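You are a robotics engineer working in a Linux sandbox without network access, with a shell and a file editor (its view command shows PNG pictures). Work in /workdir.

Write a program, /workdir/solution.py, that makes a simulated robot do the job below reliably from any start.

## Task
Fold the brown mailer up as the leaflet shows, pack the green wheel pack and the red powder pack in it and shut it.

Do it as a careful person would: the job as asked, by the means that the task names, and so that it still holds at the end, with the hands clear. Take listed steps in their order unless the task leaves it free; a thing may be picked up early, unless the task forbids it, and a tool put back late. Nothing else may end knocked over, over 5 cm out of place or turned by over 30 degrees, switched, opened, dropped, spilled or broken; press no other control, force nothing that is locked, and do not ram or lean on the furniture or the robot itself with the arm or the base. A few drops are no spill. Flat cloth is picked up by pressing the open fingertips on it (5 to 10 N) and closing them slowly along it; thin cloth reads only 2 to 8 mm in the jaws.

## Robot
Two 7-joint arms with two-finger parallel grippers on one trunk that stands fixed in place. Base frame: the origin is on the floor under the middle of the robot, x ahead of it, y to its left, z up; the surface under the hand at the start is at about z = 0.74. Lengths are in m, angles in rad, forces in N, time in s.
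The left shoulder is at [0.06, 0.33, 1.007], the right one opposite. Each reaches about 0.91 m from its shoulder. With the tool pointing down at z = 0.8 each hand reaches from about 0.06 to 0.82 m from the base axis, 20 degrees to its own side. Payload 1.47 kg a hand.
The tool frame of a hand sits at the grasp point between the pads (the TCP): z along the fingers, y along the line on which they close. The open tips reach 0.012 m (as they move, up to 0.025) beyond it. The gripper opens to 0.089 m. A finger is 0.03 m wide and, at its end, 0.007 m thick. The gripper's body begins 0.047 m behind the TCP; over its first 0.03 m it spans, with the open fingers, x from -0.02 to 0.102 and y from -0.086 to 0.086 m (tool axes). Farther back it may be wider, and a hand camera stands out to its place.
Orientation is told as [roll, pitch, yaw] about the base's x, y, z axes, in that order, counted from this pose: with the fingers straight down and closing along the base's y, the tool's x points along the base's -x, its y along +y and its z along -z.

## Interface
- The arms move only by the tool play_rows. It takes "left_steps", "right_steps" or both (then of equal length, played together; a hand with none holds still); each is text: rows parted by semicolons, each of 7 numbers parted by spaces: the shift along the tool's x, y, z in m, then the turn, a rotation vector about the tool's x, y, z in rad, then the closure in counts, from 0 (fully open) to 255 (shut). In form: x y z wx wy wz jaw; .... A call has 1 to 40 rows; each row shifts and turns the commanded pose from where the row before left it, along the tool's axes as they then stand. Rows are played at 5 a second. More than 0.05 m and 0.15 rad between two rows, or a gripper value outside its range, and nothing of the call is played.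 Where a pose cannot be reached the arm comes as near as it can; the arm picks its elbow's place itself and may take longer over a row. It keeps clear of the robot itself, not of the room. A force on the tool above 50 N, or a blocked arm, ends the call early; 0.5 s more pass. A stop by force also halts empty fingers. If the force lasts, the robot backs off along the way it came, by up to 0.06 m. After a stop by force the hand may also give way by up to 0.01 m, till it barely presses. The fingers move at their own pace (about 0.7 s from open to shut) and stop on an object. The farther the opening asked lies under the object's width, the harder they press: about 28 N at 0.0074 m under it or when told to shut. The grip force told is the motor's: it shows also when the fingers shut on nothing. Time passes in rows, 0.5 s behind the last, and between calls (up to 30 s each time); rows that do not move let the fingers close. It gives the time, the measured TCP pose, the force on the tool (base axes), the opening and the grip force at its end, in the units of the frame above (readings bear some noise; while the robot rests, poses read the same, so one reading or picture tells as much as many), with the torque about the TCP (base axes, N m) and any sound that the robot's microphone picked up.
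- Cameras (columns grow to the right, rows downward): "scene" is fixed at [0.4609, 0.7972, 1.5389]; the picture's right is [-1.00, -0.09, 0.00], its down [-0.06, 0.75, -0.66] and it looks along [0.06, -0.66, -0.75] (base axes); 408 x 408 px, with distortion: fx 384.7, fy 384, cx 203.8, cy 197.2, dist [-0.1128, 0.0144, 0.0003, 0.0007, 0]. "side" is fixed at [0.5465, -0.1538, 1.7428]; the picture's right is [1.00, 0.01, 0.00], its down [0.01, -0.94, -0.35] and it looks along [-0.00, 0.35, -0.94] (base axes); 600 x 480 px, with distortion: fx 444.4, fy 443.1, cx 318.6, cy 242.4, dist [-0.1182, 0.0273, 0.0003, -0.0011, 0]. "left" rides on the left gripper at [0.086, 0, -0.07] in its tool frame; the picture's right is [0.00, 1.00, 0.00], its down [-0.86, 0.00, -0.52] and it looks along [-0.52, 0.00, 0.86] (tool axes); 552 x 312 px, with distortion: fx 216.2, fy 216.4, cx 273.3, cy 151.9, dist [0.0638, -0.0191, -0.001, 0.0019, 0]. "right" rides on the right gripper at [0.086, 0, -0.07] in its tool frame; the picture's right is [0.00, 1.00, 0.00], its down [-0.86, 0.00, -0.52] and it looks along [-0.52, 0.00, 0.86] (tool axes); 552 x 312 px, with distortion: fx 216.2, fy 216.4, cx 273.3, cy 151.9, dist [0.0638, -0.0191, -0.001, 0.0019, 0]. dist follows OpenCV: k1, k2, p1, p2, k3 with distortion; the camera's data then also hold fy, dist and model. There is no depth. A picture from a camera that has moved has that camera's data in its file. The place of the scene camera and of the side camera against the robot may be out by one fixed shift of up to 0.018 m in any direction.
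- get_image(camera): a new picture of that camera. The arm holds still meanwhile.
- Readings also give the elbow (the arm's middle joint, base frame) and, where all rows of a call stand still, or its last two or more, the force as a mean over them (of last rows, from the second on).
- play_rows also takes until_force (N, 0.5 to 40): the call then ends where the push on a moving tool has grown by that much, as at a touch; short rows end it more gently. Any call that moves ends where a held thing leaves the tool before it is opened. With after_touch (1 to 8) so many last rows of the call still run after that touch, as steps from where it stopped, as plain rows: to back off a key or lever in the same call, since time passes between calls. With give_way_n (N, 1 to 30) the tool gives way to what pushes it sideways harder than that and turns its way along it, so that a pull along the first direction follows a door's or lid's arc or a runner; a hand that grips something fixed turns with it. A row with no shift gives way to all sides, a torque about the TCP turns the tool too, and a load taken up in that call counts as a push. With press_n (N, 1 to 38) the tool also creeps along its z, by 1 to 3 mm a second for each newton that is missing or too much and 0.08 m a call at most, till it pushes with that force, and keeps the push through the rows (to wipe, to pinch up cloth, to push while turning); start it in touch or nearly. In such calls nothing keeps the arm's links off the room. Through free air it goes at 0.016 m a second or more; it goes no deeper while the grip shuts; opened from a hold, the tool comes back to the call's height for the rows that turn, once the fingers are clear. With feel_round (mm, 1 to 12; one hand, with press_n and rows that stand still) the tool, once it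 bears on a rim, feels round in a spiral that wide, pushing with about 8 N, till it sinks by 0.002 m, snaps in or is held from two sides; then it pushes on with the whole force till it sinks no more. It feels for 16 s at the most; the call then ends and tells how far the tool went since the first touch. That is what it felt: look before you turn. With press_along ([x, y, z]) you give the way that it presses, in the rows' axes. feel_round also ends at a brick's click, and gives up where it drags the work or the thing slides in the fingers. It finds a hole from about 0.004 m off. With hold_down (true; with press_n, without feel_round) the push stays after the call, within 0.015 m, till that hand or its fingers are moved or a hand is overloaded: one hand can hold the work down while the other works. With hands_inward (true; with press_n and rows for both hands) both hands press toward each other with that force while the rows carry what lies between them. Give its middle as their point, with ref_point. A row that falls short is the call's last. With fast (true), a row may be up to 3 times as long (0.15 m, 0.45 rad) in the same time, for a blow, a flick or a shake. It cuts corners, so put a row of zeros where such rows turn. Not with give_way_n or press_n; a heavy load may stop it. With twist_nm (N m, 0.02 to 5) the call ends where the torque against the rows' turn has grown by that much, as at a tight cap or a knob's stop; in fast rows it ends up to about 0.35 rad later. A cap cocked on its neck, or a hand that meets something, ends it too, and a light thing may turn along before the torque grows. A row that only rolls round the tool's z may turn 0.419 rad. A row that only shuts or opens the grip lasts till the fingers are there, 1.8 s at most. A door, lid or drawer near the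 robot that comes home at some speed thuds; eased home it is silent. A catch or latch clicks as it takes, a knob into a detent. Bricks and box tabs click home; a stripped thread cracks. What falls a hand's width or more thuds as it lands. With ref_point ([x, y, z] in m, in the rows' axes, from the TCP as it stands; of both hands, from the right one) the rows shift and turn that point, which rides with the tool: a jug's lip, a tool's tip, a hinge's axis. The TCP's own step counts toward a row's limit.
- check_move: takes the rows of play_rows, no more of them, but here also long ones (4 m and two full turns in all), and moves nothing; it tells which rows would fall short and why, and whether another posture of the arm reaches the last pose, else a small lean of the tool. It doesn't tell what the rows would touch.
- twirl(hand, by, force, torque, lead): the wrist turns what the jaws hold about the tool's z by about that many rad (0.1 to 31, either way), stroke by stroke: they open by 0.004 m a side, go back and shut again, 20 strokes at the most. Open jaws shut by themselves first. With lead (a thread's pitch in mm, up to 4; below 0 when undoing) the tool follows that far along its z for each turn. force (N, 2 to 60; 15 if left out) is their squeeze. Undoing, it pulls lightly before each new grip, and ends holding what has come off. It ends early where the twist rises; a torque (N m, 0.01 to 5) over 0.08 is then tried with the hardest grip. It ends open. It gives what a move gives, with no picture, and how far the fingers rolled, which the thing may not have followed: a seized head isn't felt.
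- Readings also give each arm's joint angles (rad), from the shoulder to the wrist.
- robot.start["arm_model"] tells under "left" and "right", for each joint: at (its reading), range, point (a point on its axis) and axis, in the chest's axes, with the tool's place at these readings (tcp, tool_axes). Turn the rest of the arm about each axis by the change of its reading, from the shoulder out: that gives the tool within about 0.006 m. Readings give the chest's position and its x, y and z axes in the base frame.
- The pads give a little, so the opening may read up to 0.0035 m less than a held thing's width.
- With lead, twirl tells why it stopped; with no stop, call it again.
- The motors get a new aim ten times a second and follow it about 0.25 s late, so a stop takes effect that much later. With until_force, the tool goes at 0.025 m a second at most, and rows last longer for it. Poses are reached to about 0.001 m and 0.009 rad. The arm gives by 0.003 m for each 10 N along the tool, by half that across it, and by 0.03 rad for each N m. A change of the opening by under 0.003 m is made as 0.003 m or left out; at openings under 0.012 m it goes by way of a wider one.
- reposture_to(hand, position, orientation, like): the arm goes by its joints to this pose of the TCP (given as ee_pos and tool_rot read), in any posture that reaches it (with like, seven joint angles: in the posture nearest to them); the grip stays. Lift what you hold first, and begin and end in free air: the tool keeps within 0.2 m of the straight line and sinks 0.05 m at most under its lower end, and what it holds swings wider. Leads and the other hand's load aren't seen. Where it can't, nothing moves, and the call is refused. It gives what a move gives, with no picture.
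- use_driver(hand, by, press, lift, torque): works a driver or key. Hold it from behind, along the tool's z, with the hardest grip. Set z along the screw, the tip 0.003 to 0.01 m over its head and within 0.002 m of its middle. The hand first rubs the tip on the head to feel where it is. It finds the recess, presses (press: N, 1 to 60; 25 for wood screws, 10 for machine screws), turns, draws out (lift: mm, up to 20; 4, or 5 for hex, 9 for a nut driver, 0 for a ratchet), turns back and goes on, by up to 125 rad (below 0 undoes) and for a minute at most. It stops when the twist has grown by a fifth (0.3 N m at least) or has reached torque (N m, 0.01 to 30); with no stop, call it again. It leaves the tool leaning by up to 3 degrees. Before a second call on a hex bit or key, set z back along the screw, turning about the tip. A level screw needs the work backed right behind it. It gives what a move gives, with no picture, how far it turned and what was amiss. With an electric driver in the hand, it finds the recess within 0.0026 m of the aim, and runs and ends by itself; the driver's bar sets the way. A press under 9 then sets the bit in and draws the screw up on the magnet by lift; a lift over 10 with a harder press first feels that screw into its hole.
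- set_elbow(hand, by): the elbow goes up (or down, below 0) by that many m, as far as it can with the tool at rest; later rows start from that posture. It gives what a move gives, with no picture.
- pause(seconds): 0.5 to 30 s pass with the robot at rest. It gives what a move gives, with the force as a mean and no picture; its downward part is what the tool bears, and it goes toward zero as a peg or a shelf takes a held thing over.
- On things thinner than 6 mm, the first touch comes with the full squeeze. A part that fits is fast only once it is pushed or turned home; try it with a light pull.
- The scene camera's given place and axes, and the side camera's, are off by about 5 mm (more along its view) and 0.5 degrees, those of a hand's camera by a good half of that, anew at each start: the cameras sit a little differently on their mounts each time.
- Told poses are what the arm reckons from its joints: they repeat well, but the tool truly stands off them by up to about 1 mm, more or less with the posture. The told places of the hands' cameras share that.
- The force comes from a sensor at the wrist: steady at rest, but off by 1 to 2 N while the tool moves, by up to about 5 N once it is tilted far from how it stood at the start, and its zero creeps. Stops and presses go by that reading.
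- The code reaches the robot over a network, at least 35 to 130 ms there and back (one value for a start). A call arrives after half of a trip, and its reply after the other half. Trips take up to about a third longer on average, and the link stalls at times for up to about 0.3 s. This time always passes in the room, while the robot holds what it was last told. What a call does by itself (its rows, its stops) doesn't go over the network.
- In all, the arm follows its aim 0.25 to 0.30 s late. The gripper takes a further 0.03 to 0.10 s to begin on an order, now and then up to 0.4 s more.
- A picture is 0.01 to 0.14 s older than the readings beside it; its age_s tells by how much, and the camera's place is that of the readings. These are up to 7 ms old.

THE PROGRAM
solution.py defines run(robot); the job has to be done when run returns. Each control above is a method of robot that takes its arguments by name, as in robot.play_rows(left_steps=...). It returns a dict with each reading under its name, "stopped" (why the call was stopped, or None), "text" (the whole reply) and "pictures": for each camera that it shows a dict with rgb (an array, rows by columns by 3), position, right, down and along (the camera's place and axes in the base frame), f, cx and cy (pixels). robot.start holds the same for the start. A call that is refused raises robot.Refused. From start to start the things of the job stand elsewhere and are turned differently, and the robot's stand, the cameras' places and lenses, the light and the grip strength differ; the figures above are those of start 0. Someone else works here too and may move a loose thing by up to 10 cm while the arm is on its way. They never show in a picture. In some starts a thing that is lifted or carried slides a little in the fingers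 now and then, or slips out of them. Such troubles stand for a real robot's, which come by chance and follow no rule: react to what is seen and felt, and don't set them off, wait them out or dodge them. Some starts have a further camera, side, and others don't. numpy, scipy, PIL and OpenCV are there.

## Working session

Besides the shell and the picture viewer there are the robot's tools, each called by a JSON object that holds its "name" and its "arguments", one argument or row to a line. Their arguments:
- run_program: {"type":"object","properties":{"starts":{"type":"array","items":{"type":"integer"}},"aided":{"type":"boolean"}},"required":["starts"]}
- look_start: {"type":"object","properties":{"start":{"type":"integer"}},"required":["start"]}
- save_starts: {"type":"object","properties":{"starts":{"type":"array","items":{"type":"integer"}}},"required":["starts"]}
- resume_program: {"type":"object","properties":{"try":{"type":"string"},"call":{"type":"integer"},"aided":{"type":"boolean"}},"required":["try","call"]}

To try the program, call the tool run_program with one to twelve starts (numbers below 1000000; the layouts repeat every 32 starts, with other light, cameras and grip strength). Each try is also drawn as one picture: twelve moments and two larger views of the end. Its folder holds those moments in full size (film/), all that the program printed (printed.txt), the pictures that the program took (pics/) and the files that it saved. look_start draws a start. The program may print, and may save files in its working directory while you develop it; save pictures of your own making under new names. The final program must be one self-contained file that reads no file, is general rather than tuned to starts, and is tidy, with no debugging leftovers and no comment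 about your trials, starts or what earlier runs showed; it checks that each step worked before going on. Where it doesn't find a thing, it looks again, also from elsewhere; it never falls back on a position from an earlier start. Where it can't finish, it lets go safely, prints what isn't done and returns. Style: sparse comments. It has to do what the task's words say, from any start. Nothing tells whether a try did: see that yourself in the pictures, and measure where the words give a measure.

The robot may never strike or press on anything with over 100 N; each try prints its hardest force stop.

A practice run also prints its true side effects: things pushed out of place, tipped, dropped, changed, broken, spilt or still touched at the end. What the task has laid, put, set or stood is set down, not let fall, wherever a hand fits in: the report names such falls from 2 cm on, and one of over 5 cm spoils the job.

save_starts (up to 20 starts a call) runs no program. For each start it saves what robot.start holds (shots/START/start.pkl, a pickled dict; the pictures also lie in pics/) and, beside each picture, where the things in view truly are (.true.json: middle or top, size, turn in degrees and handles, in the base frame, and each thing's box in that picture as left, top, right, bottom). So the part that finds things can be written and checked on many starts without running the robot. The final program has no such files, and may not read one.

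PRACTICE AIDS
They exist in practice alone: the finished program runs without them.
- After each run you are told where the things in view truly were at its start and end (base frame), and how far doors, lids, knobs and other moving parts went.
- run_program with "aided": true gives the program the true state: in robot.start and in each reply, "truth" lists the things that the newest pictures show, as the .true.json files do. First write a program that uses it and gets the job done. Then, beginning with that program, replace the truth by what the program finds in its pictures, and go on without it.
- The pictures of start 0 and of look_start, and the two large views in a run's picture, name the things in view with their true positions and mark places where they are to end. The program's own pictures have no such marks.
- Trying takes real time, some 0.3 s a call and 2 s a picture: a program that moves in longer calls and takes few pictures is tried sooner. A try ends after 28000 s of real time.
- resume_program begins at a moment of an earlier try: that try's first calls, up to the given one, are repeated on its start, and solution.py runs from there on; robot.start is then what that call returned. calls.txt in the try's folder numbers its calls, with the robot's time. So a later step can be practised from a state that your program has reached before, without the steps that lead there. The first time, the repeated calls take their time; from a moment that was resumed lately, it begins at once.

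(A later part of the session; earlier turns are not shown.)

```bash
cd /workdir && cat src/dbg.py; cat b.sh x.sh sm.py; ls runs | tail -12
```

```text
# ================================================================ debug tail (development only)
import builtins, os, pickle, sys, time, traceback
np.set_printoptions(precision=1, suppress=True, linewidth=220)
_log = open("log.txt", "w") if os.path.exists(".link") else None
def log(*a):
    builtins.print(*a, file=_log, flush=True)
def print(*a):
    builtins.print(*a); log("!!", *a)
    if sys.exc_info()[0]: log("!!   at " + " > ".join("%s:%d" % (f.name, f.lineno) for f in traceback.extract_tb(sys.exc_info()[2])[1:]))

NAMES = {"front wall": "front", "back wall": "back", "lid": "lid", "tuck flap": "tuck"}
for _h in HANDS:
    NAMES.update({f"{_h} front ear": (_h, "front ear"), f"{_h} back ear": (_h, "back ear"), f"{_h} outer wall": (_h, "outer"),
                  f"{_h} wall top": (_h, "top"), f"{_h} inner wall": (_h, "inner"), f"{_h} lid wing": (_h, "wing")})
def short(k):
    return k[0].upper() if isinstance(k, str) else k[0][0] + "".join(w[0] for w in k[1].split())

def true_state(things):
    T = {t["name"].replace("brown mailer ", ""): t for t in things}
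    if "brown mailer" not in T: return {}
    m = T["brown mailer"]; out = {NAMES[k]: t["now"] for k, t in T.items() if k in NAMES}
    pts = [((0, 0), m["centre"][:2])]
    for k, t in T.items():
        k = NAMES.get(k)
        if k in ("front", "back") or k and k[1] == "outer": pts.append((PANELS[k].crease[:2], t["pivot"][:2]))
        elif k and k[1] in ("top", "inner") and t["pivot"][2] < .7425: pts.append((PANELS[k].crease[:2], t["pivot"][:2]))
    a, b = np.array([p[0] for p in pts], float), np.array([p[1] for p in pts]) * 1000
    da, db = a - a.mean(0), b - b.mean(0); w = 80. ** 2
    yaw = np.degrees(np.arctan2((da[:, 0] * db[:, 1] - da[:, 1] * db[:, 0]).sum() + w * sn(m["yaw"]), (da * db).sum() + w * cs(m["yaw"])))
    o = b.mean(0) - rot(UP, yaw)[:2, :2] @ a.mean(0)
    if "lid" in T and "back" not in out:
        d = Place(*o, yaw).local(np.array(T["lid"]["pivot"]) * 1000); out["back"] = np.degrees(np.arctan2(d[2] - 1.5, d[1] - 54))
    return dict(out, x=o[0], y=o[1], yaw=yaw, tilt=m["tilt"])

class Spy:
    """counts calls, keeps the newest truth"""
    def __init__(self, robot, calls=0):
        self.r, self.calls, self.start, self.Refused = robot, calls, robot.start, robot.Refused
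        self.things = robot.start.get("truth", []); self.reply = robot.start; self.pics = []
    def __getattr__(self, name):
        def call(**k):
            self.calls += 1
            try: r = getattr(self.r, name)(**k)
            except self.r.Refused as e: log("  REFUSED", name, str(e)[:300]); raise
            self.reply = r; self.things = r.get("truth", self.things)
            extra = [l[:160] for l in r["text"].split("\n") if not l.startswith(("t:", "left_", "right_", "chest", "stops so far", "hardest press", "picture", "left joints", "right joints")) and "as much as was asked" not in l and l.strip()]
            if extra and name != "get_image": log("  >> c%d" % self.calls, extra)
            if name == "get_image": self.pics.append((self.calls, k["camera"], r))
            return r
        return call


def tips(job, hands=None):
    out = ""
    for h in hands or job.hands:
        out += " %s%s F%s" % (h.name[0], tip_of(h.pose()), h.mirror @ job.box.R.T @ job.arms.force(h.name))
        if .5 < h.opening() < 87: out += " w%.1f" % h.opening()
        if h.name == "right": out += " E%d J%d" % (job.arms.elbow("right")[1], 57.3 * job.arms.reply["right_joint angles"][5])
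    return out

def true_text(spy, job):
    T = true_state(spy.things)
    if not T: return "-"
    e = job.box.local(vec(T["x"], T["y"], TABLE))
    return "e(%.1f %.1f %.1f)%s " % (-e[0], -e[1], wrap(job.state["yaw"] - T["yaw"]), " TILT%d" % T["tilt"] if T["tilt"] > 1 else "") + " ".join(
        "%s%.0f" % (short(k), T[k]) for k in PANELS if k in T and abs(T[k]) > 1.5)

def pack_text(spy, job):
    return " ".join("%s%s y%.0f%s" % (t["name"][0], job.box.local(np.array(t["centre"]) * 1000), wrap(t["yaw"] - job.box.yaw), " TILT%d" % t["tilt"] if t["tilt"] > 2 else "") for t in spy.things if "pack" in t["name"])

ALL_VIEWS = []
def instrument(job, spy, looks):
    job.all = []; survey = job.survey; finder = globals()["find_pack"]
    def survey2():
        try: survey()
        finally: log(" S c%d %s | %s | %s" % (spy.calls, " ".join("%.2f/%d" % agreement([v], job.state) for v in job.all), true_text(spy, job), pack_text(spy, job)))
    def finder2(view, state, pack):
        place, score = finder(view, state, pack); T = [t for t in view.record["truth"] or [] if t["name"] == pack.name]
        if T and (place or view.p[2] < 930): log(" P c%d %s %s true(%.0f %.0f %.0f y%.0f t%.0f)" % (view.record["call"], pack.name[0], "e(%.0f %.0f %.0f) s%d" % (*(place.o - 1000 * np.array(T[0]["centre"]))[:2], wrap(place.yaw - T[0]["yaw"]), score) if place else "none", *1000 * np.array(T[0]["centre"]), T[0]["yaw"], T[0]["tilt"]))
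        return place, score
    job.survey = survey2; globals()["find_pack"] = finder2
    look, view, play = job.look, job.view, job.arms.play
    def view2(name):
        v = view(name); c, _, r = spy.pics[-1]
        v.record = dict(call=c, hand=name, pic=r["pictures"][name], truth=r.get("truth"), colour=v.table_colour,
                        hidden=[p for h in HANDS for p in arm_solids(job.arms.pose(h), job.arms.elbow(h))]); job.seen.append(v)
        v.record["state"] = dict(job.state); ALL_VIEWS.append(v.record); job.all.append(v); del job.all[:-8]
        return v
    def look2(*hands, **k):
        before = job.state.copy(); job.seen = []
        try: return look(*hands, **k)
        finally:
            views = job.seen; T = true_state(spy.things)
            looks.append(dict(before=dict(before), after=dict(job.state), views=[v.record for v in views], args=k))
            est = " ".join("%s%.0f%s" % (short(n), job.state[n], "/%.0f" % T[n] if n in T else "") for n in PANELS
                           if n in (k.get("changed") or {}) or (n in T and abs(job.state[n] - T[n]) > 4) or (n in ("front", "back") and job.state[n] > 5))
            log(" L%d c%d t%.0f %s ag%.2f/%d at(%.0f %.0f %.0f) %s | %s" % (len(looks) - 1, spy.calls, job.arms.reply["t"], "".join(v.hand[0] for v in views), *agreement(views, job.state),
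                job.state["x"], job.state["y"], job.state["yaw"], true_text(spy, job).split(")")[0] + ")" + (" TILT" if T.get("tilt", 0) > 1 else ""), est))
    def play2(ways, *a, **k):
        try: return play(ways, *a, **k)
        finally: log("   . c%d t%.0f n%d%s%s | %s" % (spy.calls, job.arms.reply["t"], max(len(w) for w in ways.values()), " STOP" if job.arms.reply["stopped"] else "", tips(job), true_text(spy, job)))
    job.seen = []; job.look, job.view, job.arms.play = look2, view2, play2

def snapshot(job):
    return dict(clicks=job.arms.clicks, state=dict(job.state), colours=job.colours, packs={h: p and (*p.o[:2], p.yaw) for h, p in job.packs.items()}, aim={h: tuple(a) for h, a in job.arms.aim.items()},
                holding=[next((k for k, v in globals().items() if k.startswith("HOLD_") and v is h.holding), h.holding) for h in job.hands], reply={k: v for k, v in job.arms.reply.items() if k != "pictures"})

def debug_run(robot, resume=None, last=99, retry=False):
    """resume: (run folder, step index)"""
    first = 0; spy = Spy(robot); start = robot.start
    if resume:
        first = resume[1]; saved = pickle.load(open(f"/workdir/runs/{resume[0]}/job{first}.pkl", "rb"))
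        start = spy.start = saved["start"]; spy.calls = saved["calls"]
    job = Job(spy); looks = []
    if resume:
        job.state.update(saved["state"]); job.colours = saved["colours"]; job.packs = {h: p and Place(*p) for h, p in saved["packs"].items()}
        job.arms.aim = {h: Pose(*a) for h, a in saved["aim"].items()}; job.arms.reply = saved["reply"]; job.arms.clicks = saved.get("clicks", 0)
        for h, k in zip(job.hands, saved["holding"]): h.holding = globals().get(k, k) if k else None
    instrument(job, spy, looks); summary = "done"
    try:
        for i, (name, step, folds) in list(enumerate(job.plan()))[first:last + 1]:
            pickle.dump(dict(snapshot(job), start={k: v for k, v in start.items() if k != "pictures"}, calls=spy.calls), open(f"job{i}.pkl", "wb"))
            log("== %d %s c%d t%.0f %s" % (i, name, spy.calls, job.arms.reply["t"], pack_text(spy, job)))
            if not retry: step()
            elif not job.do(name, step, folds): raise Trouble("given up")
        pickle.dump(dict(snapshot(job), start={k: v for k, v in start.items() if k != "pictures"}, calls=spy.calls), open(f"job{i + 1}.pkl", "wb"))
    except Exception as e:
        summary = "FAIL %d %s: %s" % (i, name, str(e)[:200])
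        log("".join(traceback.format_tb(e.__traceback__)[1:-1]) if isinstance(e, Trouble) else traceback.format_exc())
        spy.get_image(camera="scene")
    log("== END c%d t%.0f %s | %s %s" % (spy.calls, job.arms.reply["t"], summary, true_text(spy, job), pack_text(spy, job)))
    pickle.dump(looks, open("looks.pkl", "wb")); pickle.dump([r for r in ALL_VIEWS if not any(r is v for l in looks for v in l["views"])], open("views.pkl", "wb"))


def mid(robot, run, index, call, body, gaps=None):
    """runs body(job) from any call of a run, with the place taken from the truth"""
    def step(job):
        job.robot.calls = call; job.arms.reply = robot.start
        job.arms.aim = {h: job.arms.pose(h) for h in HANDS}
        for h, g in (gaps or {}).items(): job.arms.aim[h] = job.arms.aim[h]._replace(gap=g)
        job.state.update({k: v for k, v in true_state(robot.start["truth"]).items() if k != "tilt"})
        body(job)
    plan = Job.plan
    Job.plan = lambda job: (plan(job) + [None] * 3)[:index] + [("experiment", lambda: step(job), None)]
    debug_run(robot, resume=(run, index))

def note(job, tag, *keys):
    T = true_state(job.robot.things)
    log("T %s c%d%s | %s" % (tag, job.robot.calls, tips(job), " ".join("%s%.1f" % (short(k), T[k]) for k in PANELS if k in T and short(k) in keys)))
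#!/bin/bash
# b.sh "args of debug_run"
cd /workdir; cat src/[a-g]_*.py src/dbg.py > solution.py; printf "\n\ndef run(robot):\n    debug_run(robot, $1)\n" >> solution.py; python3 -c "import solution"
#!/bin/bash
# x.sh file : src + dbg + experiment file (defines run)
cd /workdir; cat src/[a-g]_*.py src/dbg.py $1 > solution.py; python3 -c "import solution"
#!/usr/bin/env python3
"""sm.py run-prefix : short summary of the logs"""
import sys, glob, re
for d in sorted(glob.glob(f"/workdir/runs/{sys.argv[1]}*/")):
    try: L = open(d + "log.txt").read().split("\n")
    except FileNotFoundError: print(d, "no log"); continue
    errs = [(max(abs(float(v)) for v in m.group(3).split()[:2]), abs(float(m.group(3).split()[2])), float(m.group(2)), m.group(1)) for l in L for m in [re.match(r" (L\d+) .* ag([\d.]+)/.* e\(([^)]*)\)", l)] if m]
    print("##", d.split("/")[-2], "clicks", sum(l.count("click") for l in L), *(["xy%.1f@%s yaw%.1f@%s ag%.2f@%s" % (max(errs)[0], max(errs)[3], max(errs, key=lambda e: e[1])[1], max(errs, key=lambda e: e[1])[3], min(errs, key=lambda e: e[2])[2], min(errs, key=lambda e: e[2])[3])] if errs else []))
    for l in L:
        if l.startswith(("== END", "  REFUSED", "!!")) or l.startswith("  >>") and "held thing" not in l and "click" not in l and "push" not in l: print("  ", l[:230])
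059_start20
060_start20
061_start0
061_start1
061_start2
061_start3
061_start5
061_start6
062_start2
063_start2
064_start2
065_start2
```

```bash
cd /workdir && ./b.sh 'retry=True' && cat src/d_vision.py
```

```text
# ---------------------------------------------------------------- seeing

CARD_TINT = 0.39        # log(red / blue) of the card against the table


def arm_solids(pose, elbow):
    """Convex pieces that cover a hand and its forearm."""
    tip, half = reach(pose.gap), pose.gap / 2
    parts = [cuboid((-75, 40), (-50, 50), (-150, -68))]
    for s in (-1, 1):
        parts.append(cuboid((-16, 16), (s * half, s * (half + 11)), (tip + 1, tip - 36)))
        parts.append(np.vstack([cuboid((-20, 20), (s * half, s * (half + 18)), (tip - 36,)),
                                cuboid((-20, 20), (s * half / 2, s * (half + 28)), (tip - 61,))]))
        parts.append(cuboid((-20, 20), (0, s * (half + 36)), (tip - 66, -70)))
    parts += [cuboid((-55, 55), (-55, 55), (z, z - 60)) for z in (-150, -210, -270)]
    parts.append(cuboid((37, 106), (-23, 23), (-150, -53)))
    parts = [points @ pose.R.T + pose.p for points in parts]
    return parts + [c + cuboid(*[(-60, 60)] * 3) for c in np.linspace(pose.p - 300 * pose.R[:, 2], elbow, 6)]


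class View:
    """A picture of a hand's camera, sorted into card, not card and unknown."""

    def __init__(self, picture, hand, hidden, table_colour=None):
        self.hand = hand
        self.p = np.array(picture["position"]) * 1000
        self.R = np.column_stack([picture[axis] for axis in ("right", "down", "along")])
        self.f, self.c = vec(picture["f"], picture.get("fy", picture["f"])), vec(picture["cx"], picture["cy"])
        self.shape = picture["rgb"].shape[:2]
        K = np.array([[self.f[0], 0, self.c[0]], [0, self.f[1], self.c[1]], [0, 0, 1]])
        rgb = cv2.undistort(np.float32(picture["rgb"]), K, np.array(picture.get("dist", np.zeros(5))))
        rgb = cv2.GaussianBlur(rgb, (0, 0), 0.6) + 1
        self.free = self.draw([s for s in hidden if self.depth(s).min() > 20], defaultdict(float)) == 0
        self.free = cv2.erode(np.uint8(self.free & (rgb.max(2) > 12)), np.ones((7, 7)), borderValue=0) > 0

        rows, columns = np.indices(self.shape)
        self.ground = self.on_plane(np.dstack([columns, rows]), TABLE, defaultdict(float))
        x, y = self.ground[..., 0], self.ground[..., 1]
        self.over_table = (x > 405) & (x < 780) & (abs(y) < 530)
        colour = np.log(rgb[..., :2] / rgb[..., 1:])
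        self.table_colour = self.plain_colour(colour, rgb) if table_colour is None else table_colour
        red, yellow = np.moveaxis(colour - self.table_colour, 2, 0)
        self.brightness = np.log(rgb.mean(2))
        self.hue = 0.6 * red - 0.4 * yellow
        self.card = np.float32(np.clip((red + yellow) / CARD_TINT, 0, 1))
        self.bare = np.float32(rgb[..., 2] - rgb[..., 0] * np.exp(-CARD_TINT - self.table_colour.sum()))
        self.known = self.free & (abs(self.hue) < 0.09) & (rgb.max(2) > 35)
        self.evidence = np.where(self.card > 0.6, self.over_table, -1. * (self.card < 0.4)) * self.known

    def plain_colour(self, colour, rgb):
        """The table's colour: the commonest one that is not the card's."""
        sample = colour[self.free & self.over_table & (rgb.max(2) > 50)]
        tint = sample.sum(1)
        table = tint < np.percentile(tint, 25) + CARD_TINT / 3
        return np.median(sample[table], 0)

    def axes(self, state):
        error = vec(*(state[self.hand, i] for i in range(6)))
        return self.p + self.R @ error[:3], self.R @ rot(error[3:], 1)

    def depth(self, points):
        return (points - self.p) @ self.R[:, 2]

    def project(self, points, state):
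        p, R = self.axes(state)
        q = (points - p) @ R
        return q[..., :2] / np.maximum(q[..., 2:], 15) * self.f + self.c

    def on_plane(self, pixels, z, state):
        p, R = self.axes(state)
        rays = ((pixels - self.c) / self.f) @ R[:, :2].T + R[:, 2]
        return p + rays * (z - p[2]) / np.minimum(rays[..., 2:], -1e-3)

    def draw(self, pieces, state, scale=1):
        mask = np.zeros((self.shape[0] * scale, self.shape[1] * scale), np.uint8)
        for points in pieces:
            pixels = (self.project(points, state) + .5) * scale - .5
            cv2.fillConvexPoly(mask, cv2.convexHull(np.int32(np.round(pixels * 8))), 1, shift=3)
        return mask

    def lookup(self, image, pixels, scale=1):
        u, v = np.moveaxis(np.int32((pixels + .5) * scale + 1), -1, 0)
        return np.pad(image, 1)[np.clip(v, 0, image.shape[0] + 1), np.clip(u, 0, image.shape[1] + 1)]

    def edges(self, state, span):
        """The rim points on the model's outline, their normals, and how far off the card's edge is seen."""
        pixels = self.project(rim_points(state), state)
        normals = (self.project(rim_points(state, 1), state) - pixels) @ [[0, 1], [-1, 0]]
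        normals /= np.linalg.norm(normals, axis=1, keepdims=True) + 1e-9
        mask = self.draw(solids(state), state, 3)
        normals[self.lookup(mask, pixels + 0.7 * normals, 3) > 0] *= -1
        inside = [self.lookup(mask, pixels + d * normals, 3) > 0 for d in (-2.5, -1, 0.7, 2, 3.5)]
        chosen = np.flatnonzero(inside[0] & inside[1] & ~np.any(inside[2:], 0) & self.lookup(self.known, pixels))
        if not len(chosen):
            return chosen, normals[chosen], np.zeros(0)
        steps = np.arange(-span - 3, span + 3.1, .5)
        lines = np.float32(pixels[chosen, None] + steps[:, None] * normals[chosen, None])
        known = self.lookup(self.known, lines)
        card, bare = (sliding_window_view(np.where(known, cv2.remap(image, lines, None, cv2.INTER_LINEAR), np.nan), 13, 1)
                      for image in (self.card, self.bare))
        inner, outer = bare[..., :2].mean(2), bare[..., -2:].mean(2)
        offsets = steps[6:-6] + (6.5 - 13 * (bare.mean(2) - inner) / np.maximum(outer - inner, 1)) / 2
        drop = card[..., :3].mean(2) - card[..., -3:].mean(2)
        fits = (drop > 0.55) & (abs(offsets - steps[6:-6]) < 0.3)
        nearest = np.where(fits, abs(offsets), np.inf).argmin(1)
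        rows = np.arange(len(chosen))
        return chosen, normals[chosen], np.where(fits[rows, nearest], offsets[rows, nearest], np.nan)


def fit(views, state, spreads, spans=(16, 10, 6, 4, 3, 3)):
    """Moves the values named in spreads until the model's outline lies on the card's edges."""
    keys, prior, state = list(spreads), state, state.copy()
    stiffness = np.diag([spreads[k] ** -2. for k in keys])
    for span in spans:
        trials = [defaultdict(float, {**state, k: state[k] + 0.1}) for k in keys]
        here, moved = rim_points(state), [rim_points(trial) for trial in trials]
        rows, gaps = [], []
        for view in views:
            chosen, normals, offsets = view.edges(state, span)
            seen = np.isfinite(offsets)
            chosen, base = chosen[seen], view.project(here[chosen[seen]], state)
            rows.append(np.column_stack([((view.project(points[chosen], trial) - base) * normals[seen]).sum(1) / 0.1
                                         for points, trial in zip(moved, trials)]))
            gaps.append(offsets[seen])
        J, gaps = np.vstack(rows), np.concatenate(gaps)
        pull = stiffness @ [prior[k] - state[k] for k in keys]
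        step = np.zeros(len(keys))
        for _ in range(5):
            weighted = J.T / (1 + ((gaps - J @ step) / (span / 4)) ** 2) ** 2 / 2
            step = np.linalg.solve(weighted @ J + stiffness, weighted @ gaps + pull)
        for k, change in zip(keys, step):
            state[k] += change
    return state


def agreement(views, state):
    """The share of the model's outline that lies on an edge, and how many points of it do."""
    offsets = np.concatenate([view.edges(state, 3)[2] for view in views])
    good = int((abs(offsets) < 1.5).sum())
    return good / max(1, len(offsets)), good


def coverage(views, state):
    return sum(view.evidence[view.draw(solids(state), state) > 0].sum() for view in views)


def scan(views, state, name, angles):
    """The fold that covers most card and least table; of equals, the one nearest to that expected."""
    return max(angles, key=lambda a: coverage(views, defaultdict(float, {**state, name: a})) - abs(a - state[name]))


def search(views, state, centre, radius, turn):
    """Places round centre at which the model falls on card, best first."""
    level = defaultdict(float, {**state, "x": 0, "y": 0, "yaw": 0})
    points = np.vstack([(s - s.mean(0)) * k + s.mean(0) for s in solids(level) for k in (.85, .4)])[::2]
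    rng = np.random.default_rng(0)
    places = centre + rng.uniform(-1, 1, (12000, 3)) * (radius, radius, turn)
    for spread in (12, 6, 3, 0):
        x, y, c, s = places[:, :1], places[:, 1:2], cs(places[:, 2:]), sn(places[:, 2:])
        world = np.dstack([x + c * points[:, 0] - s * points[:, 1], y + s * points[:, 0] + c * points[:, 1],
                           np.broadcast_to(points[:, 2], (len(places), len(points)))])
        score = sum(view.lookup(view.evidence, view.project(world, state)).sum(1) for view in views)
        best = []
        for place in places[np.argsort(-score)[:1500]]:
            if len(best) < 8 and all(norm((place - b) * (1, 1, 2)) > 40 for b in best):
                best.append(place)
        places = np.repeat(best, 150, 0) + rng.normal(0, 1, (150 * len(best), 3)) * (spread, spread, spread / 2)
    return [defaultdict(float, {**state, "x": x, "y": y, "yaw": wrap(yaw)}) for x, y, yaw in best[:3]]


Pack = namedtuple("Pack", "name length width height hue")
PACKS = {"right": Pack("red powder pack", 72, 42, 18, 0.2), "left": Pack("green wheel pack", 80, 48, 20, -0.13)}


def find_pack(view, state, pack):
    """Where a pack lies, from its coloured sides and the band and print on its top, and how many pixels tell so."""
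    x, y = view.ground[..., 0], view.ground[..., 1]
    colour = np.float32(view.hue / pack.hue * (view.free & (view.card > 0.2) & (x > 250) & (x < 800) & (abs(y) < 620)))
    colour = cv2.morphologyEx(cv2.morphologyEx(colour, cv2.MORPH_OPEN, np.ones((2, 2))), cv2.MORPH_CLOSE, np.ones((5, 5)))
    count, _, stats, centres = cv2.connectedComponentsWithStats(np.uint8(colour > 1))
    contrast = cv2.morphologyEx(view.brightness, cv2.MORPH_GRADIENT, np.ones((5, 5)))
    evidence = np.float32(np.dstack([np.clip(2 * colour - 1, -1, 1), np.minimum(contrast, 0.5)]) * view.free[..., None])
    padded = np.pad(evidence, ((60, 60), (60, 60), (0, 0)))
    length, width = (-pack.length / 2, pack.length / 2), (-pack.width / 2, pack.width / 2)
    shapes = cuboid(length, width, (0, pack.height)), cuboid(length, (width[0] + 11.5, width[1]), (pack.height,))

    def drawn(guess):
        """The coloured and the printed part."""
        place = Place(*guess)
        whole, printed = (view.draw([points @ place.R.T + place.o], state) for points in shapes)
        return np.dstack([whole > printed, printed > 0])

    def score(guess):
        return evidence[drawn(guess)].sum()

    def matched(pixel, yaw):
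        for _ in range(2):
            template = np.float32(drawn((*view.on_plane(pixel, TABLE + pack.height, state)[:2], yaw)))
            pixel = pixel + cv2.minMaxLoc(cv2.matchTemplate(padded, template, cv2.TM_CCORR))[3] - 60
        return vec(*view.on_plane(pixel, TABLE + pack.height, state)[:2], yaw)

    def improved(guess):
        for step in (4, 2, 1):
            for _ in range(8):
                better = max([guess, *(guess + step * d for d in np.vstack([np.eye(3), -np.eye(3)]))], key=score)
                if better is guess:
                    break
                guess = better
        return guess

    blobs = 1 + np.argsort(-stats[1:count, cv2.CC_STAT_AREA])[:2]
    guesses = [matched(centres[blob], yaw) for blob in blobs for yaw in range(0, 360, 15)]
    for guess in sorted(map(improved, sorted(guesses, key=score)[-4:]), key=score, reverse=True):
        coloured = evidence[drawn(guess)[..., 0], 0]
        if coloured.sum() > max(25, 0.3 * len(coloured)):
            return Place(*guess), coloured.sum()
    return None, 0
```

{"name": "run_program", "arguments": {
  "starts": [2,0,1],
  "aided": true
}}

```text
start 2: the program ran to its end; ended at 714 s after 302 calls; force stops 0; side effects: none; picture: runs/066_start2/film.png
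truly, at the start (base frame, m): brown mailer middle [0.525, 0.081, 0.741], turned 49.0 degrees; green wheel pack middle [0.592, 0.399, 0.75], turned -137.0 degrees; brown mailer inside top [0.522, 0.084, 0.743], turned 49.0 degrees; red powder pack middle [0.566, -0.211, 0.749], turned -56.0 degrees; brown mailer left inner wall middle [0.404, -0.058, 0.741], turned to 0.0 degrees (shut 90.0, open 0.0); brown mailer left wall top middle [0.426, -0.032, 0.741], turned to 0.0 degrees (shut 90.0, open 0.0); brown mailer left front ear middle [0.52, -0.053, 0.741], turned to -0.0 degrees (shut 90.0, open 0.0); brown mailer left outer wall middle [0.449, -0.006, 0.741], turned to -0.0 degrees (shut 90.0, open 0.0); brown mailer left back ear middle [0.393, 0.058, 0.741], turned to 0.0 degrees (shut 90.0, open 0.0); brown mailer front wall middle [0.589, 0.025, 0.741], turned to 0.0 degrees (shut 90.0, open 0.0); brown mailer lid middle [0.397, 0.193, 0.741], turned to -0.0 degrees (shut 90.0, open 0.0); brown mailer right lid wing middle [0.46, 0.264, 0.741], turned to 0.0 degrees (shut 90.0, open 0.0); brown mailer back wall middle [0.461, 0.137, 0.741], turned to -0.0 degrees (shut 90.0, open 0.0); brown mailer tuck flap middle [0.337, 0.245, 0.741], turned to -0.0 degrees (shut 90.0, open 0.0); brown mailer right back ear middle [0.53, 0.214, 0.741], turned to 0.0 degrees (shut 90.0, open 0.0); brown mailer left lid wing middle [0.335, 0.121, 0.741], turned to 0.0 degrees (shut 90.0, open 0.0)
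truly, at the end (base frame, m): brown mailer middle [0.496, 0.005, 0.741], turned -87.0 degrees; green wheel pack middle [0.592, 0.399, 0.75], turned -137.0 degrees; brown mailer inside top [0.5, 0.005, 0.743], turned -87.0 degrees; red powder pack middle [0.592, -0.303, 0.749], turned -56.0 degrees; brown mailer right lid wing middle [0.578, -0.086, 0.855], turned to 1.0 degrees (shut 90.0, open 0.0); brown mailer left lid wing middle [0.568, 0.105, 0.855], turned to 0.0 degrees (shut 90.0, open 0.0); brown mailer right inner wall middle [0.502, -0.102, 0.807], turned to 61.4 degrees (shut 90.0, open 0.0); brown mailer right wall top middle [0.504, -0.126, 0.786], turned to 42.3 degrees (shut 90.0, open 0.0); brown mailer tuck flap middle [0.589, 0.01, 0.933], turned to 0.1 degrees (shut 90.0, open 0.0); brown mailer right front ear middle [0.464, -0.078, 0.776], turned to 86.7 degrees (shut 90.0, open 0.0); brown mailer left front ear middle [0.455, 0.085, 0.776], turned to 84.0 degrees (shut 90.0, open 0.0); brown mailer lid middle [0.573, 0.01, 0.855], turned to 0.2 degrees (shut 90.0, open 0.0); brown mailer right back ear middle [0.538, -0.075, 0.776], turned to 85.1 degrees (shut 90.0, open 0.0); brown mailer right outer wall middle [0.503, -0.102, 0.762], turned to 40.6 degrees (shut 90.0, open 0.0); brown mailer left back ear middle [0.528, 0.09, 0.776], turned to 82.6 degrees (shut 90.0, open 0.0); brown mailer left wall top middle [0.488, 0.155, 0.742], turned to -0.4 degrees (shut 90.0, open 0.0)
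truly, parts that move: brown mailer left inner wall turns from 90 (shut) to 0 (open) degrees: 0 at the start, -0.1 to 0.5 on the way, 0.3 at the end; brown mailer left wall top turns from 90 (shut) to 0 (open) degrees: 0 at the start, -2.4 to 0 on the way, -0.4 at the end; brown mailer left front ear turns from 90 (shut) to 0 (open) degrees: -0 at the start, -0 to 142.2 on the way, 84 at the end; brown mailer left outer wall turns from 90 (shut) to 0 (open) degrees: -0 at the start, -0.1 to 0.6 on the way, 0.4 at the end; brown mailer left back ear turns from 90 (shut) to 0 (open) degrees: 0 at the start, -1.3 to 139.4 on the way, 82.6 at the end; brown mailer front wall turns from 90 (shut) to 0 (open) degrees: 0 at the start, -0.1 to 131.6 on the way, 78.4 at the end; brown mailer lid turns from 90 (shut) to 0 (open) degrees: -0 at the start, -0.1 to 10 on the way, 0.2 at the end; brown mailer right lid wing turns from 90 (shut) to 0 (open) degrees: 0 at the start, -1.2 to 2.6 on the way, 1 at the end
Could not roll the right side: the right outer stands at 52 degrees.
Could not roll the right side: the right inner wall is not home.
Could not roll the right side: the right inner wall is not home.
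Could not roll the right side: the right inner wall is not home.

start 0: the program ran to its end; ended at 436 s after 187 calls; force stops 0; side effects: none; picture: runs/066_start0/film.png
truly, at the start (base frame, m): brown mailer middle [0.514, 0.22, 0.741], turned -53.0 degrees; green wheel pack middle [0.508, 0.493, 0.75], turned 175.0 degrees; brown mailer inside top [0.517, 0.222, 0.743], turned -53.0 degrees; red powder pack middle [0.479, -0.151, 0.749], turned -91.0 degrees; brown mailer left inner wall middle [0.404, 0.367, 0.741], turned to 0.0 degrees (shut 90.0, open 0.0); brown mailer left wall top middle [0.425, 0.34, 0.741], turned to 0.0 degrees (shut 90.0, open 0.0); brown mailer left outer wall middle [0.445, 0.312, 0.741], turned to -0.0 degrees (shut 90.0, open 0.0); brown mailer left back ear middle [0.52, 0.353, 0.741], turned to 0.0 degrees (shut 90.0, open 0.0); brown mailer left lid wing middle [0.593, 0.397, 0.741], turned to 0.0 degrees (shut 90.0, open 0.0); brown mailer left front ear middle [0.384, 0.253, 0.741], turned to -0.0 degrees (shut 90.0, open 0.0); brown mailer back wall middle [0.583, 0.271, 0.741], turned to -0.0 degrees (shut 90.0, open 0.0); brown mailer lid middle [0.65, 0.321, 0.741], turned to -0.0 degrees (shut 90.0, open 0.0); brown mailer front wall middle [0.445, 0.169, 0.741], turned to 0.0 degrees (shut 90.0, open 0.0); brown mailer tuck flap middle [0.714, 0.368, 0.741], turned to -0.0 degrees (shut 90.0, open 0.0); brown mailer right front ear middle [0.508, 0.086, 0.741], turned to -0.0 degrees (shut 90.0, open 0.0); brown mailer right back ear middle [0.643, 0.186, 0.741], turned to 0.0 degrees (shut 90.0, open 0.0)
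truly, at the end (base frame, m): brown mailer middle [0.492, -0.003, 0.741], turned -88.0 degrees; green wheel pack middle [0.508, 0.493, 0.75], turned 175.0 degrees; brown mailer inside top [0.496, -0.003, 0.743], turned -88.0 degrees; red powder pack middle [0.47, -0.317, 0.749], turned -86.0 degrees; brown mailer right lid wing middle [0.589, -0.095, 0.85], turned to 1.2 degrees (shut 90.0, open 0.0); brown mailer left lid wing middle [0.582, 0.096, 0.85], turned to 0.0 degrees (shut 90.0, open 0.0); brown mailer right back ear middle [0.537, -0.084, 0.778], turned to 84.5 degrees (shut 90.0, open 0.0); brown mailer right front ear middle [0.435, -0.109, 0.771], turned to -0.0 degrees (shut 90.0, open 0.0); brown mailer right wall top middle [0.498, -0.153, 0.742], turned to -0.0 degrees (shut 90.0, open 0.0); brown mailer tuck flap middle [0.613, 0.002, 0.925], turned to 0.0 degrees (shut 90.0, open 0.0); brown mailer left front ear middle [0.451, 0.077, 0.776], turned to 85.1 degrees (shut 90.0, open 0.0); brown mailer right inner wall middle [0.499, -0.187, 0.742], turned to -0.0 degrees (shut 90.0, open 0.0); brown mailer lid middle [0.586, 0.001, 0.85], turned to 0.5 degrees (shut 90.0, open 0.0); brown mailer right outer wall middle [0.497, -0.118, 0.742], turned to 0.0 degrees (shut 90.0, open 0.0); brown mailer left back ear middle [0.531, 0.081, 0.778], turned to 82.9 degrees (shut 90.0, open 0.0); brown mailer left outer wall middle [0.488, 0.112, 0.742], turned to 0.1 degrees (shut 90.0, open 0.0)
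truly, parts that move: brown mailer left inner wall turns from 90 (shut) to 0 (open) degrees: 0 at the start, 0 to 0.6 on the way, 0.4 at the end; brown mailer left wall top turns from 90 (shut) to 0 (open) degrees: 0 at the start, -0.5 to 0 on the way, -0.4 at the end; brown mailer left outer wall turns from 90 (shut) to 0 (open) degrees: -0 at the start, -0 to 0.1 on the way, 0.1 at the end; brown mailer left back ear turns from 90 (shut) to 0 (open) degrees: 0 at the start, -2 to 141.3 on the way, 82.9 at the end; brown mailer left lid wing turns from 90 (shut) to 0 (open) degrees: 0 at the start, 0 to 0 on the way, 0 at the end; brown mailer left front ear turns from 90 (shut) to 0 (open) degrees: -0 at the start, -0 to 145 on the way, 85.1 at the end; brown mailer back wall turns from 90 (shut) to 0 (open) degrees: -0 at the start, -0 to 79.3 on the way, 69.6 at the end; brown mailer lid turns from 90 (shut) to 0 (open) degrees: -0 at the start, -0.1 to 10.4 on the way, 0.5 at the end
Could not fold the right back ear: the arm was stopped (stopped in row 5 (right hand): the arm was blocked (forearm on something outside); the commanded pose is now the measured one).
Could not fold the right back ear: the arm was stopped (stopped in row 5 (right hand): the arm was blocked (forearm on something outside); the commanded pose is now the measured one).
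Could not fold the right back ear: the arm was stopped (stopped in row 3 (right hand): the arm was blocked (forearm on something outside); the commanded pose is now the measured one).
Could not fold the right back ear: the arm was stopped (stopped in row 5 (right hand): the arm was blocked (forearm on something outside); the commanded pose is now the measured one).

start 1: the program ran to its end; ended at 913 s after 393 calls; force stops 1, the hardest at 50 N; side effects: none; picture: runs/066_start1/film.png
truly, at the start (base frame, m): brown mailer middle [0.631, 0.02, 0.741], turned 40.0 degrees; green wheel pack middle [0.588, 0.316, 0.75], turned 48.0 degrees; brown mailer inside top [0.628, 0.023, 0.743], turned 40.0 degrees; red powder pack middle [0.618, -0.249, 0.749], turned -30.0 degrees; brown mailer right lid wing middle [0.594, 0.211, 0.741], turned to 0.0 degrees (shut 90.0, open 0.0); brown mailer lid middle [0.521, 0.15, 0.741], turned to -0.0 degrees (shut 90.0, open 0.0); brown mailer tuck flap middle [0.469, 0.211, 0.741], turned to -0.0 degrees (shut 90.0, open 0.0); brown mailer right back ear middle [0.655, 0.152, 0.741], turned to 0.0 degrees (shut 90.0, open 0.0); brown mailer back wall middle [0.575, 0.086, 0.741], turned to -0.0 degrees (shut 90.0, open 0.0); brown mailer left inner wall middle [0.49, -0.099, 0.741], turned to 0.0 degrees (shut 90.0, open 0.0); brown mailer left wall top middle [0.516, -0.076, 0.741], turned to 0.0 degrees (shut 90.0, open 0.0); brown mailer left lid wing middle [0.448, 0.088, 0.741], turned to 0.0 degrees (shut 90.0, open 0.0); brown mailer left outer wall middle [0.543, -0.054, 0.741], turned to -0.0 degrees (shut 90.0, open 0.0); brown mailer right outer wall middle [0.718, 0.095, 0.741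], turned to -0.0 degrees (shut 90.0, open 0.0); brown mailer right wall top middle [0.745, 0.117, 0.741], turned to 0.0 degrees (shut 90.0, open 0.0); brown mailer left front ear middle [0.606, -0.111, 0.741], turned to -0.0 degrees (shut 90.0, open 0.0)
truly, at the end (base frame, m): brown mailer middle [0.571, 0.0, 0.741], turned -90.0 degrees; green wheel pack middle [0.571, 0.03, 0.753], turned 4.0 degrees; brown mailer inside top [0.575, 0.0, 0.743], turned -90.0 degrees; red powder pack middle [0.574, -0.038, 0.752], turned -2.0 degrees; brown mailer right wall top middle [0.571, -0.081, 0.805], turned to 86.0 degrees (shut 90.0, open 0.0); brown mailer left wall top middle [0.572, 0.08, 0.805], turned to 84.7 degrees (shut 90.0, open 0.0); brown mailer right lid wing middle [0.572, -0.071, 0.78], turned to 92.4 degrees (shut 90.0, open 0.0); brown mailer right outer wall middle [0.571, -0.084, 0.773], turned to 89.6 degrees (shut 90.0, open 0.0); brown mailer right front ear middle [0.541, -0.08, 0.772], turned to 89.5 degrees (shut 90.0, open 0.0); brown mailer right inner wall middle [0.571, -0.077, 0.774], turned to 93.4 degrees (shut 90.0, open 0.0); brown mailer right back ear middle [0.601, -0.081, 0.772], turned to 89.5 degrees (shut 90.0, open 0.0); brown mailer left lid wing middle [0.574, 0.071, 0.78], turned to 92.6 degrees (shut 90.0, open 0.0); brown mailer left outer wall middle [0.572, 0.083, 0.773], turned to 89.6 degrees (shut 90.0, open 0.0); brown mailer left inner wall middle [0.572, 0.076, 0.774], turned to 94.6 degrees (shut 90.0, open 0.0); brown mailer left front ear middle [0.542, 0.08, 0.772], turned to 89.5 degrees (shut 90.0, open 0.0); brown mailer lid middle [0.573, 0.0, 0.803], turned to 91.2 degrees (shut 90.0, open 0.0)
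truly, parts that move: brown mailer right lid wing turns from 90 (shut) to 0 (open) degrees: 0 at the start, -1 to 155.6 on the way, 92.4 at the end; brown mailer lid turns from 90 (shut) to 0 (open) degrees: -0 at the start, -3.6 to 91.2 on the way, 91.2 at the end; brown mailer tuck flap turns from 90 (shut) to 0 (open) degrees: -0 at the start, -0 to 122.9 on the way, 88.4 at the end; brown mailer right back ear turns from 90 (shut) to 0 (open) degrees: 0 at the start, -1.4 to 144.4 on the way, 89.5 at the end; brown mailer back wall turns from 90 (shut) to 0 (open) degrees: -0 at the start, -0 to 91 on the way, 90.1 at the end; brown mailer left inner wall turns from 90 (shut) to 0 (open) degrees: 0 at the start, -0.2 to 105.5 on the way, 94.6 at the end; brown mailer left wall top turns from 90 (shut) to 0 (open) degrees: 0 at the start, -0.5 to 84.7 on the way, 84.7 at the end; brown mailer left lid wing turns from 90 (shut) to 0 (open) degrees: 0 at the start, 0 to 155.3 on the way, 92.6 at the end
Could not set the blank out: the arm was stopped (stopped in row 25 (right hand): the force on the tool passed its limit at 50 N (the readings are from after the stop); the commanded pose is now the measured one).
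```

```bash
cd /workdir && ./sm.py 066 && grep -n "== 5" -A14 runs/066_start0/log.txt | cut -c1-260 | head -40
```

```text
## 066_start0 clicks 0 xy1.9@L12 yaw0.8@L4 ag0.69@L17
     >> c138 ['the right forearm leant on something, up to 39 N', 'stopped in row 5 (right hand): the arm was blocked (forearm on something outside); the commanded pose is now the measured one']
   !! Could not fold the right back ear: the arm was stopped (stopped in row 5 (right hand): the arm was blocked (forearm on something outside); the commanded pose is now the measured one).
   !!   at fold_ear:1110 > rest:828 > move:797 > move:214 > play2:1531 > play:208
     >> c139 ['the right forearm leant on something, up to 20 N']
     >> c140 ['the right forearm leant on something, up to 21 N']
     >> c159 ['the right forearm leant on something, up to 32 N', 'stopped in row 5 (right hand): the arm was blocked (forearm on something outside); the commanded pose is now the measured one']
   !! Could not fold the right back ear: the arm was stopped (stopped in row 5 (right hand): the arm was blocked (forearm on something outside); the commanded pose is now the measured one).
   !!   at fold_ear:1110 > rest:828 > move:797 > move:214 > play2:1531 > play:208
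     >> c160 ['the right forearm leant on something, up to 59 N', 'stopped in row 1 (right hand): the arm was blocked (forearm on something outside); the commanded pose is now the measured one']
     >> c161 ['the right forearm leant on something, up to 19 N']
     >> c162 ['the right forearm leant on something, up to 27 N']
     >> c163 ['the right forearm leant on something, up to 45 N', 'stopped in row 3 (right hand): the arm was blocked (forearm on something outside); the commanded pose is now the measured one']
   !! Could not fold the right back ear: the arm was stopped (stopped in row 3 (right hand): the arm was blocked (forearm on something outside); the commanded pose is now the measured one).
   !!   at review:907 > rest:828 > move:797 > move:214 > play2:1531 > play:208
     >> c164 ['the right forearm leant on something, up to 13 N']
     >> c165 ['the right forearm leant on something, up to 21 N']
     >> c166 ['the right forearm leant on something, up to 27 N']
     >> c183 ['the right forearm leant on something, up to 34 N', 'stopped in row 5 (right hand): the arm was blocked (forearm on something outside); the commanded pose is now the measured one']
   !! Could not fold the right back ear: the arm was stopped (stopped in row 5 (right hand): the arm was blocked (forearm on something outside); the commanded pose is now the measured one).
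   !!   at fold_ear:1110 > rest:828 > move:797 > move:214 > play2:1531 > play:208
     >> c184 ['the right forearm leant on something, up to 60 N', 'stopped in row 1 (right hand): the arm was blocked (forearm on something outside); the commanded pose is now the measured one']
     >> c185 ['the right forearm leant on something, up to 21 N']
     >> c186 ['the right forearm leant on something, up to 28 N']
   == END c187 t436 FAIL 5 fold the right back ear: given up | e(-0.1 -1.9 0.5) B70 lfe85 lbe83 rbe84 g[-494.6   41.3   10. ] y-98 r[312.7 -35.1   9. ] y1
## 066_start1 clicks 4 xy2.4@L10 yaw0.4@L1 ag0.67@L10
     >> c78 ['stopped in row 25 (right hand): the force on the tool passed its limit at 50 N (the readings are from after the stop); the commanded pose is now the measured on']
   !! Could not set the blank out: the arm was stopped (stopped in row 25 (right hand): the force on the tool passed its limit at 50 N (the readings are from after the stop); the commanded pose is now the measured one).
   !!   at set_out:1020 > place_blank:1003 > play2:1531 > play:208
   == END c393 t913 done | e(0.1 0.4 0.0) B90 L91 lfe90 lw93 lo90 lt85 li95 rfe90 rbe90 rw92 ro90 rt86 ri93 g[-30.4  -0.8  13. ] y94 r[37.6  2.5 12. ] y88
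## 066_start2 clicks 0 xy2.7@L34 yaw0.5@L2 ag0.59@L33
   !! Could not roll the right side: the right outer stands at 52 degrees.
   !!   at roll_right_wall:1191 > latch_wall:1178 > check:902
   !! Could not roll the right side: the right inner wall is not home.
   !!   at roll_right_wall:1189 > roll_wall:1165
   !! Could not roll the right side: the right inner wall is not home.
   !!   at roll_right_wall:1189 > roll_wall:1165
   !! Could not roll the right side: the right inner wall is not home.
   !!   at roll_right_wall:1189 > roll_wall:1165
   == END c302 t714 FAIL 8 roll the right side: given up | e(-2.0 -0.1 0.0) B78 lfe84 lbe83 rfe87 rbe85 ro41 rt42 ri61 g[-386.  118.   10.] y-50 r[314.9  78.5   9. ] y31
100:== 5 fold the right back ear c123 t297 g[-492.9   47.9   10. ] y-98 r[314.3 -29.4   9. ] y1
101-   . c124 t299 n2 l[130.1 -19.8 189.8] F[-0.3  0.4 -0.6] r[132.1 -23.  178.4] F[-0.4  0.  -0.1] E-315 J57 | e(0.4 -1.8 0.1) B75 lfe85 lbe83
102-   . c126 t303 n2 l[35.6 -0.4 14.1] F[-0.   0.3 -0.5] r[132.1 -23.2 177.2] F[0. 0. 0.] E-315 J57 | e(0.4 -2.0 0.1) F76 B75 lfe85 lbe83
103-   . c127 t305 n1 STOP l[35.7 -0.5  5.4] F[-0.2  0.7 -0.2] r[132.1 -23.2 177.2] F[ 0.1 -0.1  0.1] E-315 J57 | e(0.3 -2.0 0.1) F76 B75 lfe85 lbe83
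104-   . c128 t307 n7 l[34.1  1.3  4.7] F[ 4.1 -5.2 19.6] r[132.1 -23.5 177.4] F[ 0.   0.3 -0.2] E-315 J57 | e(-0.8 -3.5 0.2) F76 B75 lfe85 lbe83
105-   . c129 t308 n4 l[34.   1.3  4.8] F[ 2.6 -3.4 19.7] r[132.1 -23.5 177.4] F[ 0.   0.2 -0.1] E-315 J57 | e(-0.8 -3.7 0.2) F76 B75 lfe85 lbe83
106-   . c130 t310 n4 l[34.1  1.3  4.8] F[ 1.2 -2.1 20.3] r[132.1 -23.5 177.4] F[0.  0.  0.1] E-315 J57 | e(-0.9 -3.7 0.2) F76 B75 lfe85 lbe83
107-   . c131 t311 n4 l[34.1  1.4  4.8] F[ 1.2 -2.1 20. ] r[132.1 -23.5 177.4] F[-0.1  0.1  0. ] E-315 J57 | e(-0.9 -3.7 0.2) F76 B75 lfe85 lbe83
108- L13 c132 t311 r ag0.80/111 at(486 -2 -87) e(-0.4 -1.8 0.5) | F77/76 B75/75
109-   . c134 t320 n27 l[34.6 -0.3  4.8] F[ 1.  -1.9 20.1] r[64.1 31.8 16.5] F[ 0.8 -0.1  0.8] E-156 J27 | e(-0.4 -1.7 0.5) F76 B78 lfe85 lbe83 rbe143
110-   . c136 t333 n6 l[34.5 -0.1  4.8] F[ 1.3 -1.3 20. ] r[103.3  34.8  25. ] F[0.6 0.5 0.2] E-179 J42 | e(-0.5 -1.9 0.5) F76 B75 lfe85 lbe83 rbe84
111-   . c137 t335 n1 l[34.5 -0.1  4.8] F[ 1.1 -1.4 19.9] r[153.7  35.7  84.5] F[0.4 0.3 0.3] E-246 J37 | e(-0.5 -1.9 0.5) F76 B75 lfe85 lbe83 rbe84
112-  >> c138 ['the right forearm leant on something, up to 39 N', 'stopped in row 5 (right hand): the arm was blocked (forearm on something outside); the commanded pose is now the measured one']
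113-   . c138 t337 n2 STOP l[34.9 -0.3  5.3] F[-0.3 -0.1  0.9] r[155.   36.1 157.3] F[0.3 0.6 0.2] E-358 J21 | e(-0.3 -2.0 0.4) F76 B75 lfe85 lbe83 rbe84
114-!! Could not fold the right back ear: the arm was stopped (stopped in row 5 (right hand): the arm was blocked (forearm on something outside); the commanded pose is now the measured one).
```

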